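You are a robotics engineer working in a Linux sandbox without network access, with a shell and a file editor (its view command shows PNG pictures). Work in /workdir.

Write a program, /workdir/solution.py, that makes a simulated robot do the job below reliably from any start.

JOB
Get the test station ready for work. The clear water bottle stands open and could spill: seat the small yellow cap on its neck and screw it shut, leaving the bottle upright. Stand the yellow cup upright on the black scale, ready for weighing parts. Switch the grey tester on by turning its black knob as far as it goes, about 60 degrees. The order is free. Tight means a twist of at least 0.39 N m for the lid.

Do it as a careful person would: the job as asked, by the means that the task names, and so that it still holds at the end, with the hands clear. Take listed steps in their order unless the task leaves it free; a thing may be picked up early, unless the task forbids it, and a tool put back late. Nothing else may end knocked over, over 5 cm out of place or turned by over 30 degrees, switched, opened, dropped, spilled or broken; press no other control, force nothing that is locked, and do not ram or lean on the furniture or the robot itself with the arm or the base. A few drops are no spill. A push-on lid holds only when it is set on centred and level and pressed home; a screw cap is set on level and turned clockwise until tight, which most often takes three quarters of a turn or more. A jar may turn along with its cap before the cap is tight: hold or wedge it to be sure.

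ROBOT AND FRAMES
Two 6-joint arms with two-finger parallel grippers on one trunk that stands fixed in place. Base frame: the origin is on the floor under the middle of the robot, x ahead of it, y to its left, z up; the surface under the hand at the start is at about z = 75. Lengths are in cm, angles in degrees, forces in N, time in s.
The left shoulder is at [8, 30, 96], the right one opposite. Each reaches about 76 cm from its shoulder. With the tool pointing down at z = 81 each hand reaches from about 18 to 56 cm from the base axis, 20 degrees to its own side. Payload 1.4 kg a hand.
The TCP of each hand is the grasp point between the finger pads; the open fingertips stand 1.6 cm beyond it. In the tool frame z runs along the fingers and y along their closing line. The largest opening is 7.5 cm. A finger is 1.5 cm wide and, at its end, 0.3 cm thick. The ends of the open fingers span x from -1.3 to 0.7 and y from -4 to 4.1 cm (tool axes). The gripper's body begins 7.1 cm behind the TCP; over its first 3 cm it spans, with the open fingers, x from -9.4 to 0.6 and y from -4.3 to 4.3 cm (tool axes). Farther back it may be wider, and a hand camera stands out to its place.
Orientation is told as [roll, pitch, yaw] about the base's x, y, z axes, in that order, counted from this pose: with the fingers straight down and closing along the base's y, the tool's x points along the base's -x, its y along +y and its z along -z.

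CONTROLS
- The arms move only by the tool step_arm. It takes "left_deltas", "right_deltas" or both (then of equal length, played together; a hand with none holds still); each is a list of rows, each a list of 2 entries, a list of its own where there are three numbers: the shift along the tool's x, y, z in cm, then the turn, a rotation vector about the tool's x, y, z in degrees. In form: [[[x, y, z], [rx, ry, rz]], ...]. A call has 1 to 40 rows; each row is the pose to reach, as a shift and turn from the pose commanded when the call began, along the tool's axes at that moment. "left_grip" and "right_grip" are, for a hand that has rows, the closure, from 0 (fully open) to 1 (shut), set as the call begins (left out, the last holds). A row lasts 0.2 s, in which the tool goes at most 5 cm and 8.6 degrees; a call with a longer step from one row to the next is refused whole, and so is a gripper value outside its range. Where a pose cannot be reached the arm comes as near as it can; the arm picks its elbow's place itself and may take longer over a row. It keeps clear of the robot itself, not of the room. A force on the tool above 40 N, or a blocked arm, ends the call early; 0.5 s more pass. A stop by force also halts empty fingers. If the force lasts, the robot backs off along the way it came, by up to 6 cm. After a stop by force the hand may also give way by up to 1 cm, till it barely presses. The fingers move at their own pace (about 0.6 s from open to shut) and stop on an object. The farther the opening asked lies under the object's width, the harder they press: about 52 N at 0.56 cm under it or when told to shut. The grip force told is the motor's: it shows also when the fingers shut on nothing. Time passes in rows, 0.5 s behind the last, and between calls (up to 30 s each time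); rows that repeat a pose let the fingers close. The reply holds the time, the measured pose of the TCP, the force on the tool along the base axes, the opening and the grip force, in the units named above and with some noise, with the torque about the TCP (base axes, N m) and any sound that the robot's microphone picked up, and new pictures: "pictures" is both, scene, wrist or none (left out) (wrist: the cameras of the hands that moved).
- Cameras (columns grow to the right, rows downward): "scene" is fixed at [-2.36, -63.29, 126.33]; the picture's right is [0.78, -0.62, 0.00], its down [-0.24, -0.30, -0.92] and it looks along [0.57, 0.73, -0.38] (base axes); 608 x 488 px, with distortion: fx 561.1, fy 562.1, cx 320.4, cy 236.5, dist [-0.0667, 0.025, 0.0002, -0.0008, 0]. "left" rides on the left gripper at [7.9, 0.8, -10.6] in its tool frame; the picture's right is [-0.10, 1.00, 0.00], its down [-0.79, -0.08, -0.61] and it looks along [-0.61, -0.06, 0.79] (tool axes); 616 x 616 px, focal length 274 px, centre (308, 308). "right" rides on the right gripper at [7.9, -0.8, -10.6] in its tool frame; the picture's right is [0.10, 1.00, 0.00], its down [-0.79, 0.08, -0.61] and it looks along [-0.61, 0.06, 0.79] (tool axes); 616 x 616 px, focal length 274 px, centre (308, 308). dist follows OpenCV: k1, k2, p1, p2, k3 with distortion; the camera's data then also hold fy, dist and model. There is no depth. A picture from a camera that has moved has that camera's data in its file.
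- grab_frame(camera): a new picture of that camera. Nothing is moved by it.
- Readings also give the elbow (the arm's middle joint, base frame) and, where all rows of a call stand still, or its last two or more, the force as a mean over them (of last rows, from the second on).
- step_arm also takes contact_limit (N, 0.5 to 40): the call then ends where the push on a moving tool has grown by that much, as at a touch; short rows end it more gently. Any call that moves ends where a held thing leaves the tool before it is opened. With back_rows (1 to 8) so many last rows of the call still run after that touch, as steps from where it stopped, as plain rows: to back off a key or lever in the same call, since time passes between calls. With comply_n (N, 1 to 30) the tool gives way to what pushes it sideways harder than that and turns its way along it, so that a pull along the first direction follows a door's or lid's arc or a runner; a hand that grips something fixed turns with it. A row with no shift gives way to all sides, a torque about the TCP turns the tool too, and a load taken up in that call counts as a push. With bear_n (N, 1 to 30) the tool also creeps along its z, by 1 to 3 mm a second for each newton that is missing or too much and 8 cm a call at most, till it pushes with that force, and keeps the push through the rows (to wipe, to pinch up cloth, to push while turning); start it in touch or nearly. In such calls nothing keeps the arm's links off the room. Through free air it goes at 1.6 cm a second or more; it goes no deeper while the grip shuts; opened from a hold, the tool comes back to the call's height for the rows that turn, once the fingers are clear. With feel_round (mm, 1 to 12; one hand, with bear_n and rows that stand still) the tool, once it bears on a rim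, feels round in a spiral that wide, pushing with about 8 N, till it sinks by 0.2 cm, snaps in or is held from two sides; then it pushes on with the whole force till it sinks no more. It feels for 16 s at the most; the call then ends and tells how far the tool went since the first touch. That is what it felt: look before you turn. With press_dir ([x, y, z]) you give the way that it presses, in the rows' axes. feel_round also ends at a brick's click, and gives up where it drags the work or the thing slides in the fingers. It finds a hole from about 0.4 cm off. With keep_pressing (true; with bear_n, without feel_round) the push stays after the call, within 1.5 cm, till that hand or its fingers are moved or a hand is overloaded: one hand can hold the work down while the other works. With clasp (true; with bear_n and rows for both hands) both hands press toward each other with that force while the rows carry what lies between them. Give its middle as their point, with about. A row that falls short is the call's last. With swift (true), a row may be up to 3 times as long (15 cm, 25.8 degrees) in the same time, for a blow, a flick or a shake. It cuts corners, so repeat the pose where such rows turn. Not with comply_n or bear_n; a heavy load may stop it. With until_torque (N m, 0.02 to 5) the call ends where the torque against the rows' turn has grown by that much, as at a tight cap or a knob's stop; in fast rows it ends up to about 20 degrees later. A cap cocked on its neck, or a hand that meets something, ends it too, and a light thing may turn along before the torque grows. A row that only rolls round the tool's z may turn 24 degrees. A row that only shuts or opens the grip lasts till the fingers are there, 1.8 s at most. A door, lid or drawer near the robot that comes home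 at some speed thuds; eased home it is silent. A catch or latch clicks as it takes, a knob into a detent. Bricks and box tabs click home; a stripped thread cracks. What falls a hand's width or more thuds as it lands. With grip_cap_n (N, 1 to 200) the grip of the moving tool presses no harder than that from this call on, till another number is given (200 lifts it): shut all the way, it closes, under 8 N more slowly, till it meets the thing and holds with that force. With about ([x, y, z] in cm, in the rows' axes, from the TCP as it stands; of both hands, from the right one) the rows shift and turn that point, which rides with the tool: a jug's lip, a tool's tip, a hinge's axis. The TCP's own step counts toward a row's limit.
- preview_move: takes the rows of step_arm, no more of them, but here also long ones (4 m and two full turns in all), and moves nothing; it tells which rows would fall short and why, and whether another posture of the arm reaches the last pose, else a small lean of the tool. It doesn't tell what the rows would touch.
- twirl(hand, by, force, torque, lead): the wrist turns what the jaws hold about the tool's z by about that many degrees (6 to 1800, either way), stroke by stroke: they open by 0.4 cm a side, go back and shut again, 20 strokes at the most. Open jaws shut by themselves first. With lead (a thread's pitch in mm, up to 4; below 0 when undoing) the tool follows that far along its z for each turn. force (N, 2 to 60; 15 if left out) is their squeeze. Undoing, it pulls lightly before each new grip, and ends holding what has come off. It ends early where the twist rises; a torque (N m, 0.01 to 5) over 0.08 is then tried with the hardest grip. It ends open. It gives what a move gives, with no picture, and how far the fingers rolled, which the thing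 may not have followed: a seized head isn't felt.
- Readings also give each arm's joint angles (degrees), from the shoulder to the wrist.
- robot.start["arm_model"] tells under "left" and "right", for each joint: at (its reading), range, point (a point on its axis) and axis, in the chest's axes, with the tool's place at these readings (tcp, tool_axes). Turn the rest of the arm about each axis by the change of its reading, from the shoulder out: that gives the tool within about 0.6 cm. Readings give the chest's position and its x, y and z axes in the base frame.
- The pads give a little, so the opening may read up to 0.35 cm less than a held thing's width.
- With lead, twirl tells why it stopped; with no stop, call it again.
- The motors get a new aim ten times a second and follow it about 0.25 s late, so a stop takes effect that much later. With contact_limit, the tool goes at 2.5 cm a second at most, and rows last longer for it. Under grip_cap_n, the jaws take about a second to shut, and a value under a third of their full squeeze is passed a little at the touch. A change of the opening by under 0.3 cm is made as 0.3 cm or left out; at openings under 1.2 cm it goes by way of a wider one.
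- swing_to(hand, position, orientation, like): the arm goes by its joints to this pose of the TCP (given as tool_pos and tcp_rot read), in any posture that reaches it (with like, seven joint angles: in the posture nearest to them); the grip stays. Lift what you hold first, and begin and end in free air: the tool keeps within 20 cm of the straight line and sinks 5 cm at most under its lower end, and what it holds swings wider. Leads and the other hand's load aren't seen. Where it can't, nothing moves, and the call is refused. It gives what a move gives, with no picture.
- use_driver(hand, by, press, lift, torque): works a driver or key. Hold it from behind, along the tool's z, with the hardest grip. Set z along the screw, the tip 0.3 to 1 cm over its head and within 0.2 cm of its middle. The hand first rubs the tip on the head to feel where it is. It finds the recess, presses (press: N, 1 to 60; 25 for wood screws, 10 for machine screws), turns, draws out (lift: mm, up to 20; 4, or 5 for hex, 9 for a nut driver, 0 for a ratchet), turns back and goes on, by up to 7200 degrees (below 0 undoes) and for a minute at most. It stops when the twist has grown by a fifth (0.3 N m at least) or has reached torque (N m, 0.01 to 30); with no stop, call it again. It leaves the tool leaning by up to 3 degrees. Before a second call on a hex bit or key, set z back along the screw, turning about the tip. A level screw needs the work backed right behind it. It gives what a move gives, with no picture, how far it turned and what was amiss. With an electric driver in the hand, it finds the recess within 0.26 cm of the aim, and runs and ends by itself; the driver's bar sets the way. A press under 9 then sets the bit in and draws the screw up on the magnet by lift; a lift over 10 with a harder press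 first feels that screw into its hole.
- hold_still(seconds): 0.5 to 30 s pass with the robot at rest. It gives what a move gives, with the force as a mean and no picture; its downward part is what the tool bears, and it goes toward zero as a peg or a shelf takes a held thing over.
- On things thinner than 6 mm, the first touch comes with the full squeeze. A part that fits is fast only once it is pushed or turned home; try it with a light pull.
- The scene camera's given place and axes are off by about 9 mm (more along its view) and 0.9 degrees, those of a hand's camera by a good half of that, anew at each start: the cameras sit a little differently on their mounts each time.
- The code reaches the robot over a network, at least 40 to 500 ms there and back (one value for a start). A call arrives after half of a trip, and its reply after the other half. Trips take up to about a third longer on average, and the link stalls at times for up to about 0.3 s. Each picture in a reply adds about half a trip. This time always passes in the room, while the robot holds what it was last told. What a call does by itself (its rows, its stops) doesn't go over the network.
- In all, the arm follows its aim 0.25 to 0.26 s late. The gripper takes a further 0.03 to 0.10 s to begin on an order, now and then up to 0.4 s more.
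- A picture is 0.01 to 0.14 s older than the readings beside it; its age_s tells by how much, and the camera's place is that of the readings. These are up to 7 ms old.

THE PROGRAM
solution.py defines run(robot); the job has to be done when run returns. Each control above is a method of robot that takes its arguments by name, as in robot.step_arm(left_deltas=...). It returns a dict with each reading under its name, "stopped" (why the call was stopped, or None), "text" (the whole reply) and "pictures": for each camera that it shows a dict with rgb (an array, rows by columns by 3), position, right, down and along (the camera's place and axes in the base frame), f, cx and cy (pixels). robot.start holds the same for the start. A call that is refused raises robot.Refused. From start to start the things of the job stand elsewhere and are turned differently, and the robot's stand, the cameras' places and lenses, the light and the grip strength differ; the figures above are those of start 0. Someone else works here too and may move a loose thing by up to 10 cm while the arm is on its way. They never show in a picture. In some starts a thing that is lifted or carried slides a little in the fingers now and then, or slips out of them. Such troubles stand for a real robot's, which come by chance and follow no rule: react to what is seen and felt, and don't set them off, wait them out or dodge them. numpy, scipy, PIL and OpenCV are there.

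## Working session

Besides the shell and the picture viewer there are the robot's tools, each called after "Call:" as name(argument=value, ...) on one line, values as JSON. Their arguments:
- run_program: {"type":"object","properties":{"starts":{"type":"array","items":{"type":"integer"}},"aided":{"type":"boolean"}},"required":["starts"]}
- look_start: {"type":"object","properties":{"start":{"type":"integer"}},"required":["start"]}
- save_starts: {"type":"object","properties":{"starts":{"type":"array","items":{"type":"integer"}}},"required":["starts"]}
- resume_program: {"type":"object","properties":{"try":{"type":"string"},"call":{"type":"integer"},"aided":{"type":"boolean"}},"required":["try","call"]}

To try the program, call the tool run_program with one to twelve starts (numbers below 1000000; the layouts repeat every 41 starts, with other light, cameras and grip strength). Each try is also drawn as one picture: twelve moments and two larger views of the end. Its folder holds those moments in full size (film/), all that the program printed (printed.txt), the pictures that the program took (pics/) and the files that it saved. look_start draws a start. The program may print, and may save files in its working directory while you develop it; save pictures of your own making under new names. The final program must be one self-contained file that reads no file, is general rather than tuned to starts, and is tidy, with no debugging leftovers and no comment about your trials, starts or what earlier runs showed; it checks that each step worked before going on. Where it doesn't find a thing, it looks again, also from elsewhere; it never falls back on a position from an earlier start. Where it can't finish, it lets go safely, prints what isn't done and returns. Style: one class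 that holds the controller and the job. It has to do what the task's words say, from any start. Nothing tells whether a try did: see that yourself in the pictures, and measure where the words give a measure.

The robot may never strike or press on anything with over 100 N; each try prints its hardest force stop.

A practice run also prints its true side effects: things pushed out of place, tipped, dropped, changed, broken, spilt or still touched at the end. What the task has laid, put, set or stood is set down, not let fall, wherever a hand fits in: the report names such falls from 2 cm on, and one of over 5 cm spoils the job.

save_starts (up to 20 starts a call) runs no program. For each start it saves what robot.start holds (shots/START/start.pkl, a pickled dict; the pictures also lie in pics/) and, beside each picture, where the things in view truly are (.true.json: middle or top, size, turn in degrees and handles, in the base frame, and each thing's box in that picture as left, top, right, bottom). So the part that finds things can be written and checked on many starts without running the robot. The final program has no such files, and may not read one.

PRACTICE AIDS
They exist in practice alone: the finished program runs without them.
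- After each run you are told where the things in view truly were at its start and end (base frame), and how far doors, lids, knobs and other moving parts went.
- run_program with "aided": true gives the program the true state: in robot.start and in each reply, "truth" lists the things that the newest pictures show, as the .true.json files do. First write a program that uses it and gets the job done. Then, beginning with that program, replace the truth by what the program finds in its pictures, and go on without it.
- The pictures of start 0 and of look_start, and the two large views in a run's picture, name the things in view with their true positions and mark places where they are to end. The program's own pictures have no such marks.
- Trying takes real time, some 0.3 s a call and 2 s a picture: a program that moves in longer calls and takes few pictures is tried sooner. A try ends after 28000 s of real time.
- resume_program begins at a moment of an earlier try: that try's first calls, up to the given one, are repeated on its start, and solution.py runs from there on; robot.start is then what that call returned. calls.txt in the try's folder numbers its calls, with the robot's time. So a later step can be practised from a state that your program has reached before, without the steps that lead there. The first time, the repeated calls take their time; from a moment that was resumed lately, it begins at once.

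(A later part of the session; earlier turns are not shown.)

```bash
cd /workdir && cat src/e_*.py
```

```text
    # Taking and putting down

    def best_heading(self, hand, name, grasp, feet, **options):
        """For each foot, the cost and the heading of the best way in to a thing standing there."""
        feet = np.reshape(feet, (-1, 1, 3))
        radial = bearing(feet - arm_base(hand))
        headings = radial + np.arange(-90, 91, 6.0)
        least = {name: None, "moved " + name: None, "scale": -1.0 if self.held[hand] else 0.3}
        cost = self.risk(hand, way_in(name, placed(grasp, feet, headings)), least, gap=GRIPS[name][0], **options)
        cost = cost.mean(-1) + ((headings - radial) / 60) ** 2
        return cost.min(1), headings[np.arange(len(feet)), cost.argmin(1)]

    def take(self, hand, name, grasp, heading):
        """Comes in to a thing, looking at it from each stop of the way, and shuts the fingers on it."""
        opening, thinnest, widest, force = GRIPS[name]
        self.grip(hand, opening)
        for k, go in enumerate((self.travel, self.reach)):
            go(hand, way_in(name, placed(grasp, self.foot(name), heading))[k])
            self.sight(hand, name)
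        self.way_out[hand] = [self.pose(hand)]
        self.reach(hand, placed(grasp, self.foot(name), heading))
        self.grasp[hand], self.held[hand] = grasp_of(self.pose(hand), self.foot(name)), name
        self.grip(hand, 0.0, force)
        if not thinnest < self.gap(hand) < widest:
            self.let_go(hand)
            raise RuntimeError(f"the fingers missed the {name}")

    def lift(self, hand, height=4.2):
        self.way_out[hand] = []
        self.move(hand, shifted(self.pose(hand), height * UP), 0.5)
        self.check_grasp(hand)

    def let_go(self, hand):
        name, self.held[hand] = self.held[hand], None
        self.grip(hand, GRIPS[name][0])
        self.way_out[hand] = [way_in(name, self.pose(hand))[1]]
        self.withdraw(hand)

    def put_down(self, hand, spots, extra=0.0):
        """Sets the held thing on the best of these spots, each with its extra cost."""
        name = self.held[hand]
        for _ in range(2):
            cost, headings = self.best_heading(hand, name, self.grasp[hand], spots)
            best = (cost + extra).argmin()
            if np.isinf(cost[best]):
                raise RuntimeError(f"the {name} can't be set down as it is held")
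            self.travel(hand, placed(self.grasp[hand], spots[best] + 2.4 * UP, headings[best]), 0.7 if name == "bottle" else 1.2)
            self.check_grasp(hand)
        down = placed(self.grasp[hand], spots[best], headings[best])
        self.reach(hand, shifted(down, 0.8 * UP), within=0.25)
        self.move(hand, shifted(down, -0.8 * UP), 0.2, free=False)
        self.state, self.doubt = self.afresh(name, spots[best], 0.0, spots[best, 2] - TABLE)
        self.let_go(hand)
        self.sight(hand, name)

    # The cup

    def cup_on_pan(self):
        return norm(self.foot("cup") - self.point("scale", PAN_MIDDLE)) < 4.3 and self.foot("cup")[2] > TABLE + 1

    def pan_spots(self, hand):
        """Places on the pan from its middle toward the arm, with what each costs."""
        middle, short = self.point("scale", PAN_MIDDLE), np.arange(0, 3.6, 0.5)
        return middle + np.outer(short, unit((arm_base(hand) - middle) * [1, 1, 0])), 2.0 * short

    def plan_cup(self):
        options = []
        for hand, side, pitch in itertools.product(SIDE, (-1, 1), (25, 35, 45, 55, 62, 68, 74)):
            grasp, (spots, extra) = rim_grasp(side, pitch), self.pan_spots(hand)
            cost, heading = self.best_heading(hand, "cup", grasp, np.vstack([self.foot("cup"), spots]), other=())
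            options.append((cost[0] + min(cost[1:] + extra) + ((pitch - 35) / 25) ** 2, hand, grasp, heading[0]))
        return cheapest(options)

    def weigh_cup(self):
        self.find("bottle", "scale", "cup")
        if self.cup_on_pan():
            return
        hand, grasp, heading = self.planned(self.plan_cup, "no arm can take the cup to the scale")
        self.park(OTHER[hand])
        self.take(hand, "cup", grasp, heading)
        left_free = self.foot("cup")
        self.lift(hand)
        self.put_down(hand, *self.pan_spots(hand))
        if self.open_spot is None:
            self.open_spot = left_free
        if not self.cup_on_pan():
            raise RuntimeError("the cup does not stand on the pan")

    # The tester

    def push_poses(self, end, angles, lever=1.0):
        """Poses by which the shut fingertips push the knob's upper (1) or lower (-1) end clockwise."""
        corner = 0.7 * abs(facing(angles[..., 0], angles[..., 1], angles[..., 2])[..., None, :, 0])
        points = (PUSH_WAY[:, :3] + corner * [-1, 1, 0]) * [1, end, 1] + (KNOB_HEIGHT + end * lever) * UP
        tips = np.outer(PUSH_WAY[:, 3] + FINGERTIP[2], UP)
        return posed(self.point("tester", points), (angles + [self.heading("tester"), 0, 0])[..., None, :], tips)

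    def plan_push(self):
        """The fingers push with their edge, coming from the front, or with their end, coming from the side."""
        options = []
        around = block(np.arange(-20, 21, 5.0), np.arange(-15, 21, 5.0), np.arange(-20, 21, 10.0))
        for hand, end, (usual, extra) in itertools.product(SIDE, (-1, 1), (((22, 65, 85), 0.0), ((68, 62, -85), 3.0))):
            angles = (around + usual) * [-end, 1, -end]
            cost = self.risk(hand, self.push_poses(end, angles), {"tester": 0.1}, gap=0.0, other=()).mean(-1)
            cost += extra + (norm(around) / 20) ** 2
            options.append((cost.min(), hand, end, angles[cost.argmin()]))
        return cheapest(options)

    def knob_view(self, hand, near):
        """A pose close to the given one from which the camera has the knob's face before it."""
        knob = self.point("tester", KNOB_HEIGHT * UP)
        angles = block(np.arange(-50, 51, 10.0) + self.heading("tester"), (45, 55, 65), np.arange(-90, 91, 30.0))
        poses = np.vstack([near] + [posed(knob, angles, (2.0, 0.0, far)) for far in (7.0, 11.0)])
        sight = unit(knob - self.camera(hand, self.solve(hand, poses))["place"]) @ about(2, self.heading("tester"))
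        cost = self.risk(hand, poses, gap=0.0) + span(change(near, poses)) / 8 + 100 * np.maximum(0.75 - sight[:, 0], 0)
        return poses[cost.argmin()]

    def knob_angle(self, hand):
        """How far the knob's white pointer stands from OFF in the last picture."""
        angles = np.arange(-20.0, 81.0)
        turns = about(0, angles - 30)
        stripe = block((-1.72,), (-0.26, 0.0, 0.26), np.linspace(0.4, 1.05, 6))
        tail = block((-1.72,), (-0.15, 0.0, 0.15), np.linspace(-1.0, 0.0, 6))
        shifts = block((0.0,), *[np.linspace(-0.12, 0.12, 5)] * 2)
        points = np.vstack([stripe, tail]) @ flip(turns) + (shifts + KNOB_HEIGHT * UP)[:, None, None]
        pixels = project(self.view[hand], self.point("tester", points))
        level = sample(self.view[hand]["grey"], pixels).reshape(len(shifts), len(angles), 6, 6).mean(-1)
        score = level[..., 1] - level[..., [0, 2]].mean(-1) / 2 - level[..., 3:].mean(-1) / 2
        score = (score * (1 - norm(shifts)[:, None])).max(0) * in_sight(self.view[hand], pixels[12]).all(-1)
        return angles[score.argmax()] if score.max() > 15 else None

    def switch_on(self):
        self.find("bottle", "tester")
        hand, end, angles = self.planned(self.plan_push, "no arm reaches the knob")
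        self.park(OTHER[hand])
        self.travel(hand, self.push_poses(end, angles)[0], gap=0.0)
        self.sight(hand, "tester")
        for lever in (1.0, 0.85, 1.15, 0.7):
            self.reach(hand, self.push_poses(end, angles, lever)[1])
            self.look(hand)
            way = self.push_poses(end, angles, lever)
            self.way_out[hand] = [way[0], way[4]]
            self.reach(hand, way[2])
            self.move(hand, way[3], 0.3, free=False)
            self.withdraw(hand)
            self.sight(hand, "tester")
            if (self.knob_angle(hand) or 0) > 52:
                return
        raise RuntimeError("the knob does not go to its stop")

    # The bottle

    def twist_range(self, hand, grasp, other=None):
        """The cost and the first and last heading of the best clockwise stroke with the cap on the neck."""
        headings = bearing(self.foot("bottle") - arm_base(hand)) + np.arange(100, -101, -5.0)
        poses = shifted(placed(grasp, self.foot("bottle") + CAP_SEATED * UP, headings)[:, None], np.outer([-1, 4], UP))
        least = {"bottle": None, "moved bottle": None, "cap": None}
        cost = self.risk(hand, poses, least, gap=4.5, other=other).mean(-1)
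        return min((cost[i:i + n].mean() + (15 - n) ** 2 / 8, headings[i], headings[i + n - 1])
                   for n in range(7, 15) for i in range(len(headings) - n))

    def plan_capping(self):
        options = []
        for holder, hand in OTHER.items():
            for cost, _, hold in self.holds(holder, self.foot("bottle"))[:7:2]:
                other = (self.solve(holder, placed(BOTTLE_GRASP, self.foot("bottle"), hold)), 6.0)
                for pitch in (42, 30, 50, 18):
                    grasp, take, heading = cap_grasp(pitch), [0.0], [0.0]
                    if not self.cap_seated:
                        take, heading = self.best_heading(hand, "cap", grasp, self.foot("cap"), other=other)
                    total = cost + take[0] + self.twist_range(hand, grasp, other)[0] + ((pitch - 42) / 8) ** 2
                    options.append((total, holder, hold, grasp, heading[0]))
        return cheapest(options)

    def on_neck(self, hand, heading, lift=0.0):
        """The poses with these headings in which the hand holds the cap that far above its seat."""
        return placed(self.grasp[hand], self.foot("neck") + (CAP_SEATED + lift) * UP, heading)

    def stroke(self, hand, first, last, lift, pace=5.0, **options):
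        headings = np.linspace(first, last, int(abs(last - first) / pace) + 2)
        return self.follow(hand, self.on_neck(hand, headings, lift), **options)

    def twist(self, hand):
        """The twist between cap and bottle, as both arms feel it."""
        return (self.now[hand + "_torque"][2] - self.now[OTHER[hand] + "_torque"][2]) / 2

    def seat_cap(self, hand, heading):
        """Lowers the cap on the neck, or the open fingers round the seated cap, aiming anew at each stop."""
        self.state, self.doubt = self.afresh("neck", self.foot("bottle"), 0.0, 0.0)
        self.known["neck"] = 0.0
        for lift, go in ((4.0, self.travel), (1.8, self.reach), (1.8, self.reach)):
            go(hand, self.on_neck(hand, heading, lift))
            (self.look if self.cap_seated else self.check_grasp)(hand)
            if "neck" not in self.study(hand, self.now["pictures"][hand]["rgb"], ["neck"]):
                raise RuntimeError("the bottle's neck is not to be seen")
        self.reach(hand, self.on_neck(hand, heading, 0.0 if self.cap_seated else 1.0), 0.3, 0.12)
        if not self.cap_seated:
            self.move(hand, self.on_neck(hand, heading, -1.0), 0.25, free=False)
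        self.held[hand], self.cap_seated = "cap", True
        self.known.pop("cap", None)

    def tighten(self, hand, first, last, grasp):
        """Turns the cap stroke by stroke till the twist, tried in small steps, is well over what is asked."""
        for k in range(12):
            self.grip(hand, 0.0, 50.0)
            if not GRIPS["cap"][1] < self.gap(hand) < GRIPS["cap"][2]:
                self.cap_seated = False
                raise RuntimeError("the cap is no longer on the neck")
            lift = -1.0 if k < 2 else -0.4
            if self.stroke(hand, first, last, lift, free=False, until_torque=0.6) or self.twist(hand) > 0.45:
                for heading in np.arange(self.pose(hand)[3], last - 4, -3.0)[:12]:
                    self.stroke(hand, heading, heading - 3, lift, free=False)
                    if self.twist(hand) > TIGHT:
                        self.move(hand, self.on_neck(hand, self.pose(hand)[3] + 1, -0.2), free=False)
                        return
            self.look(hand)
            self.move(hand, self.on_neck(hand, self.pose(hand)[3]), free=False)
            self.grip(hand, 4.5)
            self.grasp[hand] = grasp
            self.stroke(hand, self.pose(hand)[3], first, 0.0, pace=7.0)
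        raise RuntimeError("the cap does not get tight")

    def close_bottle(self):
        self.find("bottle", *["cap"] * (not self.cap_seated))
        holder, hold, grasp, heading = self.planned(self.plan_capping, "the bottle or its cap is out of reach")
        hand = OTHER[holder]
        self.park(hand)
        self.take(holder, "bottle", BOTTLE_GRASP, hold)
        self.grasp[hand] = grasp
        if not self.cap_seated:
            self.take(hand, "cap", grasp, heading)
            self.lift(hand)
        _, first, last = self.twist_range(hand, grasp)
        self.seat_cap(hand, first)
        self.tighten(hand, first, last, grasp)
        self.let_go(hand)
        self.look(hand)
        self.park(hand)
        self.let_go(holder)
        self.sight(holder, "bottle")

    # The whole job

    def recover(self):
        """Sets down or lets go of what the hands hold and takes them out of tight places."""
        for hand in sorted(SIDE, key=lambda h: self.held[h] == "bottle"):
            name = self.held[hand]
            if name and self.gap(hand) < GRIPS[name][1]:
                self.state, self.doubt = self.afresh(name, self.pose(hand), 0.0, 0.0)
                self.held[hand] = None
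                self.known.pop(name, None)
            elif name and not (name == "cap" and self.cap_seated) and not self.way_out[hand]:
                self.put_down(hand, self.foot(name)[None])
            elif name:
                self.let_go(hand)
            self.withdraw(hand)

    def attempt(self, step):
        try:
            step()
        except (RuntimeError, self.robot.Refused) as trouble:
            print(f"{step.__name__}: {trouble}")
            return False
        return True

    def work(self):
        self.attempt(self.survey)
        left = {self.weigh_cup: "the cup is not on the scale", self.switch_on: "the tester is not on",
                self.close_bottle: "the bottle is not shut"}
        for _ in range(4):
            for step in list(left):
                if self.attempt(step):
                    del left[step]
                elif not self.attempt(self.recover):
                    self.attempt(self.recover)
        for hand in SIDE:
            self.park(hand)
        print("Not done: " + "; ".join(left.values()) if left else "The test station is ready.")


def run(robot):
    Job(robot).work()
```

```bash
cd /workdir && cat dev/hooks.py && cat dev/sim.py && cat dev/plans.py dev/res.py dev/brief.sh && grep -n "def holds" -A16 dev/old/src_c4/e_steps.py
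```

```text
# ---- development hooks ----
import pickle as _pk, time as _tm, traceback as _tb
np.set_printoptions(precision=2, suppress=True, linewidth=250)
_LOG = []
_NAMES = {'cap': 'lid', 'cup': 'plastic cup', 'bottle': 'water bottle', 'neck': 'water bottle', 'tester': 'tester power knob', 'scale': 'bench scale'}
_N = [0]
def say(*a):
    with open('log.txt', 'a') as f: print(' '.join(str(x) for x in a).replace('  ', ' ').replace('[ ', '['), file=f)
def _truth(J, n):
    for t in J.now.get('truth') or []:
        if t['name'] == _NAMES[n]: return t
def _wrap(name, after=None, before=None):
    f = getattr(Job, name)
    def g(self, *a, **k):
        if before: before(self, a, k)
        t = _tm.process_time()
        try: r = f(self, *a, **k)
        except RuntimeError as e:
            if not getattr(e, 'told', 0): say('!!', name, e); e.told = 1
            raise
        if after: after(self, a, k, r, _tm.process_time() - t)
        return r
    g.__name__ = name; setattr(Job, name, g)
def _cmd(J, a, k, r, t):
    h = a[0]; n = J.now
    if 'pictures' in k: _events(J)
    _LOG.append(dict(n=_N[0], hand=h, now={x: v for x, v in n.items() if x != 'pictures'}, pics={c: p['rgb'] for c, p in (n.get('pictures') or {}).items()}, aim=dict(J.aim), state=J.state.copy(), doubt=J.doubt.copy(), held=dict(J.held), grasp=dict(J.grasp), mount=dict(J.mount), known=dict(J.known)))
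    extra = [l for l in n["text"].split("\n") if l and not l.startswith(("head pan", 'left_', 'right_', 'chest', 'time_s', 'left joints', 'right joints', 'pict', 'truth'))]
    if extra: say('   TEXT', _N[0], extra)
    if h + '_grip' in k: say(_N[0], f"{n['time_s']:.0f}s grip", h[0], round((1 - k[h + '_grip']) * 7.5, 1), '->', n[h + '_finger_gap'], n[h + '_gripper_force'])
def _fol(J, a, k, r, t):
    h = a[0]; n = J.now; p = J.pose(h); a = (h, [pose_of(*J.tool(h, a[1][-1])[:2])], len(a[1]))
    say(_N[0], f"{n['time_s']:.0f}s go", h[0], p.round(1), 'miss', change(a[1][-1], p)[:3], change(a[1][-1], p)[3:].round(1), 'F', np.round(n[h + '_ft_force']).astype(int), 'Tz', n[h + '_torque'][2], n[OTHER[h] + '_torque'][2], 'gap', n[h + '_finger_gap'], r or '')
_FUSE = []
def _fuse(J, a, k, r, t): _FUSE.append(f"{a[1]}:{a[2]['support'].min():.1f}:{r[0]:.0f}")
def _study(J, a, k, r, t):
    out = []
    for n in r:
        tr = _truth(J, n)
        out.append(n + (str((J.foot(n) - tr.get('pivot', tr['centre']))[:2]) if tr else str(J.foot(n)[:2].round(1))))
    say(_N[0], '  look', a[0][0], *out, '|', *_FUSE); _FUSE.clear()
    for n in ('cap', 'cup', 'bottle', 'tester'):
        tr = _truth(J, n)
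        if tr and (n in J.held.values() or n == 'tester' and tr['now']) and n in _WATCH: say('      true', n, tr.get('centre'), tr.get('yaw'), tr.get('tilt'), tr.get('now', ''))
_WATCH = ('cap', 'cup', 'bottle')
_wrap('command', _cmd); _wrap('drive', _fol); _wrap('fuse', _fuse); _wrap('study', _study)
for _n in dir(Job):
    if _n in ('planned', 'knob_angle', 'route') or _n.startswith(('judge', 'measure')):
        _wrap(_n, lambda J, a, k, r, t, _n=_n: say(_N[0], '  ' + _n, f'{t:.1f}s', len(r) if _n == 'route' else r, (_truth(J, 'tester') or {}).get('now', '') if _n == 'knob_angle' else ''))
    if _n in ('switch_on', 'weigh_cup', 'close_bottle', 'search', 'take', 'put_down', 'let_go', 'recover', 'fetch', 'tighten', 'seat_cap', 'right_cup', 'turn_cap_over'):
        _wrap(_n, None, lambda J, a, k, _n=_n: say('==', _n, *[x for x in a[:4] if np.ndim(x) < 2]))
def _chk(J, a, k, r, t):
    h = a[0]
    if not isinstance(r, dict): return say(_N[0], '  grasp', r)
    g = J.grasp[h]; n = J.held[h]; c = np.array([0, 0, {'cap': .65, 'cup': 5, 'bottle': 10.6}[n]]); tr = _truth(J, n); tcp, ax, _ = J.tool(h)
    say(_N[0], '  grasp', n, 'sup', r['support'], r['shown'], 'centre', r['foot'] + r['axes'] @ c, 'was', (c - g[:3]) @ axes_of(g), 'true', (np.array(tr['centre']) - tcp) @ ax if tr else '', 'turn', rotvec(r['axes'] @ axes_of(g)).round(1))
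_wrap('check_grasp', _chk)
_LAST = {}
def _events(J):
    for t in J.now.get('truth') or []:
        n = {'lid': 'cap', 'plastic cup': 'cup', 'water bottle': 'bottle'}.get(t['name'])
        if n:
            c = np.array(t['centre'])
            if n in _LAST and n not in J.held.values() and not _LAST[n][2] and norm(c - _LAST[n][0]) > 0.8: say('EVENT', n, 'moved', _LAST[n][0], '->', c, 'tilt', t.get('tilt'), 'calls', _LAST[n][1], _N[0])
            _LAST[n] = c, _N[0], n in J.held.values()
    for n in J.held.values():
        if n in _LAST: _LAST[n] = _LAST[n][:2] + (True,)
class _Robot:
    def __init__(s, r): s.r = r; s.start = r.start; s.Refused = r.Refused
    def __getattr__(s, n):
        def f(**k):
            _N[0] += 1
            return getattr(s.r, n)(**k)
        return f
_run = run
def run(robot):
    _LOG.append(dict(n=0, now={x: v for x, v in robot.start.items() if x != 'pictures'}, pics={c: p['rgb'] for c, p in robot.start['pictures'].items()}))
    try: _run(_Robot(robot))
    except Exception: say(_tb.format_exc()); print(_tb.format_exc()[-600:])
    finally:
        say('cpu', round(_tm.process_time()), 'calls', _N[0])
        for l in _LOG: l['pics'] = {c: cv2.imencode('.png', p)[1] for c, p in l['pics'].items()} if False else {c: None for c in l['pics']}
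        _pk.dump(_LOG, open('log.pkl', 'wb'))
import sys,pickle,time,types,traceback
exec(open('/workdir/dev/prog.py').read())
np.set_printoptions(precision=1,suppress=True,linewidth=220)
L=pickle.load(open('/workdir/dev/layouts.pkl','rb'))
L[4].setdefault('lid',L[1]['lid'])
def world(k):
    D=L[k];t=D['tester power knob']
    W={n:np.r_[D[m]['centre'][:2],75.,0] for n,m in(('cap','lid'),('cup','plastic cup'),('bottle','water bottle'))}
    W['tester']=np.r_[t['pivot'][:2],75.,bearing(np.array(t['axis']))];W['scale']=np.r_[np.array(D['bench scale pan']['top'])-about(2,W['tester'][3])@PAN_MIDDLE,W['tester'][3]]
    return W
# clutter in the tester's frame, from all layouts
CL={}
for k,D in L.items():
    w=world(k)['tester']
    for n,t in D.items():
        if 'size' in t and 'centre' in t and len(t['size'])==3 and n not in('lid','plastic cup','water bottle','bench scale') and t['size'][2]>.5:
            c=(np.array(t['centre'])-w[:3])@about(2,w[3]);CL.setdefault((n,round(c[0]/4),round(c[1]/4)),(c,t['yaw']-w[3],np.array(t['size'])))
class Fake:
    Refused=ValueError
    def __init__(s,k):
        d=pickle.load(open(f'/workdir/shots/{k}/start.pkl','rb'));s.start=d;s.now={x:v for x,v in d.items() if x!='pictures'};s.calls=0;s.rows=0;s.pics=0;s.near={};s.turn=0;s.W=world(k)
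    def step_arm(s,**k):
        h='left' if 'left_deltas' in k else 'right';J=s.J;rows=np.array(k[h+'_deltas']);p,R,_=forward(h,J.aim[h]);s.calls+=1;s.rows+=len(rows);s.pics+='pictures' in k
        assert len(rows)<=40 and norm(np.diff(np.vstack([[0,0,0],rows[:,0]]),axis=0)).max()<5
        P=p+rows[:,0]@R.T;A=R@rotation(rows[:,1]);Q=inverse(h,P,A);q=J.joints(h);out=[]
        for a in Q: q=np.clip(q,a-dead_band(a),a+dead_band(a));out.append(q)
        c,r=J.body(h,np.array(out),J.gap(h));w=s.W['tester'];loc=(c-w[:3])@about(2,w[3])
        for (n,_,_),(cc,yaw,sz) in CL.items():
            d=(box_distance(loc,cc,yaw,-sz/2,sz/2)-r).min();s.near[n]=min(s.near.get(n,99),d)
        if J.held[h] not in('bottle','cap') and not getattr(J,'taking',0) and 'bottle' not in J.held.values(): s.near['BOTTLE']=min(s.near.get('BOTTLE',99),(post_distance(c,s.W['bottle'][:3],3.25,21.3)-r).min())
        p,R,_=forward(h,q);n=s.now=dict(s.now);n[h+'_tool_pos']=p;n[h+'_tcp_rot']=Rotation.from_matrix(R@TOOL_DOWN).as_euler('xyz',degrees=True);n['stopped']=None
        n['pictures']={h:{'rgb':None}}
        if h+'_grip' in k: n[h+'_finger_gap']=max(7.5*(1-k[h+'_grip']),{'cap':3.04,'cup':.5,'bottle':6.}.get(J.held[h],0))
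        if 'until_torque' in k: s.turn+=abs(rotvec(R@A[0].T)[2])
        n[h+'_torque']=[0,0,2. if s.turn>280 else .1]
        if J.held[h] in('cup','bottle') and h+'_grip' not in k:
            g=J.grasp[h];s.W[J.held[h]][:3]=p-about(2,pose_of(p,R)[3])@g[:3]
        return n
class Sim(Job):
    def survey(s):
        for n,w in s.robot.W.items(): s.state[SLOT[n]]=w;s.known[n]=20
        for h in SIDE:
            q=s.solve(h,PARKED*MIRROR[h]);s.aim[h]=q;p,R,_=forward(h,q);n=s.robot.now;n[h+'_tool_pos']=p;n[h+'_tcp_rot']=Rotation.from_matrix(R@TOOL_DOWN).as_euler('xyz',degrees=True)
        s.now=s.robot.now;s.said=[]
    def study(s,h,rgb,names): return set(names)
    def sight(s,h,n): s.look(h)
    def check_grasp(s,h): s.photograph(h)
    def knob_angle(s,h): return 60
    def planned(s,plan,c):
        cs=[]
        def p2(): r=plan();cs.append(f'{r[0]:.0f}');return r
        try: r=Job.planned(s,p2,c)
        finally: s.said.append('['+'/'.join(cs)+']')
        if 'push' in plan.__name__: s.said.append(f'K{r[0][0]}{r[1]}{r[2].astype(int)}')
        return r
    def let_go(s,h):
        s.taking=1;Job.let_go(s,h);s.taking=0
        if 'reach' in s.__dict__: del s.reach
    def take(s,h,n,g,hd,*a):
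        s.said.append(f'{n}:{h[0]} p{g[4]:.0f} h{hd:.0f}'+(f' s{np.sign(g[1]):.0f}' if n=='cup' else ''));
        if n=='bottle':
            f=s.reach
            def g2(*x,**y): s.taking=1;return f(*x,**y)
            s.reach=g2
        return Job.take(s,h,n,g,hd,*a)
    def stroke(s,h,a,b,*x,**k):
        if not any(t.startswith('tw') for t in s.said): s.said.append(f'tw {a:.0f}..{b:.0f}')
        return Job.stroke(s,h,a,b,*x,**k)
def sim(k,mod=None):
    r=Fake(k)
    if mod: mod(r.W)
    J=r.J=Sim(r);t=time.time();b0=r.W['bottle'][:3].copy()
    try: J.work()
    except Exception as e: J.said.append('EXC '+traceback.format_exc()[-300:])
    print(k,' '.join(J.said),f'off {norm(J.foot("cup")-J.point("scale",PAN_MIDDLE)):.1f} slid {norm(J.foot("bottle")-b0):.0f} | c{r.calls} r{r.rows} p{r.pics} {time.time()-t:.0f}s',' '.join(f'{n[:9]}={d:.1f}' for n,d in r.near.items() if d<(3 if n=='BOTTLE' else 1.5)),flush=True)
_print=print
def print(*a,**k):
    if 'ready' not in str(a[0]): _print(*a,**k)
if __name__=='__main__':
    for k in (map(int,sys.argv[1:]) if sys.argv[1:] else range(41)): sim(k)
import sys
exec(open('/workdir/dev/sim.py').read().split("if __name__")[0])
def ready(k,mod=None):
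    r=Fake(k)
    if mod: mod(r.W)
    J=r.J=Sim(r);J.survey();J.state[SLOT['cup'][:3]]=J.point('scale',PAN_MIDDLE);return J
if __name__=='__main__':
  for k in (map(int,sys.argv[1:]) if sys.argv[1:] else range(41)):
    J=ready(k);p=J.plan_push();c=J.plan_capping();s=f'{k} B{J.foot("bottle")[:2]} cap{J.foot("cap")[:2]} knob{J.foot("tester")[:2]} push {p[0]:.0f}'
    if np.isfinite(p[0]):
        room=J.clearances(p[1],J.solve(p[1],J.push_poses(*p[2:])),0.,())[0];s+=f" {p[1][0]}{p[2]}{p[3].astype(int)} b{room['bottle'].min():.1f} c{room['cup'].min():.1f} j{room['joints'].min():.0f}"
    s+=f' | cap {c[0]:.0f}'
    if np.isfinite(c[0]):
        h=OTHER[c[1]];q=J.solve(h,way_in('cap',placed(c[3],J.foot('cap'),c[4])));room=J.clearances(h,q,5.3,(J.solve(c[1],placed(BOTTLE_GRASP,J.foot('bottle'),c[2])),6.))[0]
        s+=f" {h[0]} hold{c[2]:.0f} p{c[3][4]:.0f} h{c[4]:.0f} b{room['bottle'].min():.1f} a{room['arm'].min():.1f} j{room['joints'].min():.0f} el{q[:,2].min():.0f}"
    print(s,flush=True)
"""res.py RUN CALL script.py : solution.py that restores the Job of that moment and runs the script's test(J)."""
import sys,pickle,base64,subprocess,numpy as np
run,n,script=sys.argv[1],int(sys.argv[2]),sys.argv[3]
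subprocess.run(['/workdir/build.sh'])
log=pickle.load(open(f'/workdir/runs/{run}/log.pkl','rb'));l=[x for x in log if x['n']==n][0]
k=[x for x in log if x['n']==n+1];k=k[0] if k else l
d={x:k[x] for x in('state','doubt','grasp','mount','known')};d['held']=l['held'];d['aim']=l['aim']
s=open('/workdir/solution.py').read()
s+=f"\nimport base64\n_D=_pk.loads(base64.b64decode({base64.b64encode(pickle.dumps(d))!r}))\n"+open(script).read()+f'''
def _run(robot):
    J=Job(robot);J.__dict__.update(_D);_N[0]={n};J.last_posture={{h:J.joints(h) for h in SIDE}};test(J)
'''
open('/workdir/solution.py','w').write(s)
#!/bin/sh
# brief.sh run from to : compact log
awk -v a=$2 -v b=$3 '{if ($1+0>0) n=$1+0} n>=a && n<=b' runs/$1/log.txt | grep -v "head pan\|  route\| look .* |$" | sed 's/ |.*//; s/miss \(\[[^]]*\]\) \[[^]]*\]/\1/; s/  */ /g' | cut -c1-${4:-170}
59:    def holds(self, hand, *feet):
60-        """Costs and headings, the best first, at which a hand can hold the bottle in all these places."""
61-        headings = bearing(np.mean(feet, 0) - arm_base(hand)) + np.arange(-72, 73, 6.0)
62-        poses = way_in("bottle", placed(BOTTLE_GRASP, np.array(feet)[:, None], headings))
63-        cost = self.risk(hand, poses, {"bottle": None, "moved bottle": None}, gap=MAX_GAP, other=()).mean((0, 2))
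64-        cost += ((headings - headings.mean()) / 40) ** 2
65-        return [(cost[k], hand, headings[k]) for k in np.argsort(cost) if np.isfinite(cost[k])]
66-
67-    def plan_shift(self, plan, far):
68-        """What a plan costs once the bottle is carried that far toward the place that the cup has left."""
69-        foot, slot = self.foot("bottle"), SLOT["bottle"][:3]
70-        path = foot + np.outer([0, far / 2, far], unit(self.open_spot - foot))
71-        carry = cheapest(self.holds("left", *path) + self.holds("right", *path))
72-        room = self.distances("left", path[-1] + UP, ())
73-        if np.isinf(carry[0]) or min(room.get(name, np.inf) for name in ("cap", "cup", "scale", "tester")) < 5:
74-            return (np.inf,)
75-        self.state[slot] = path[-1]
```

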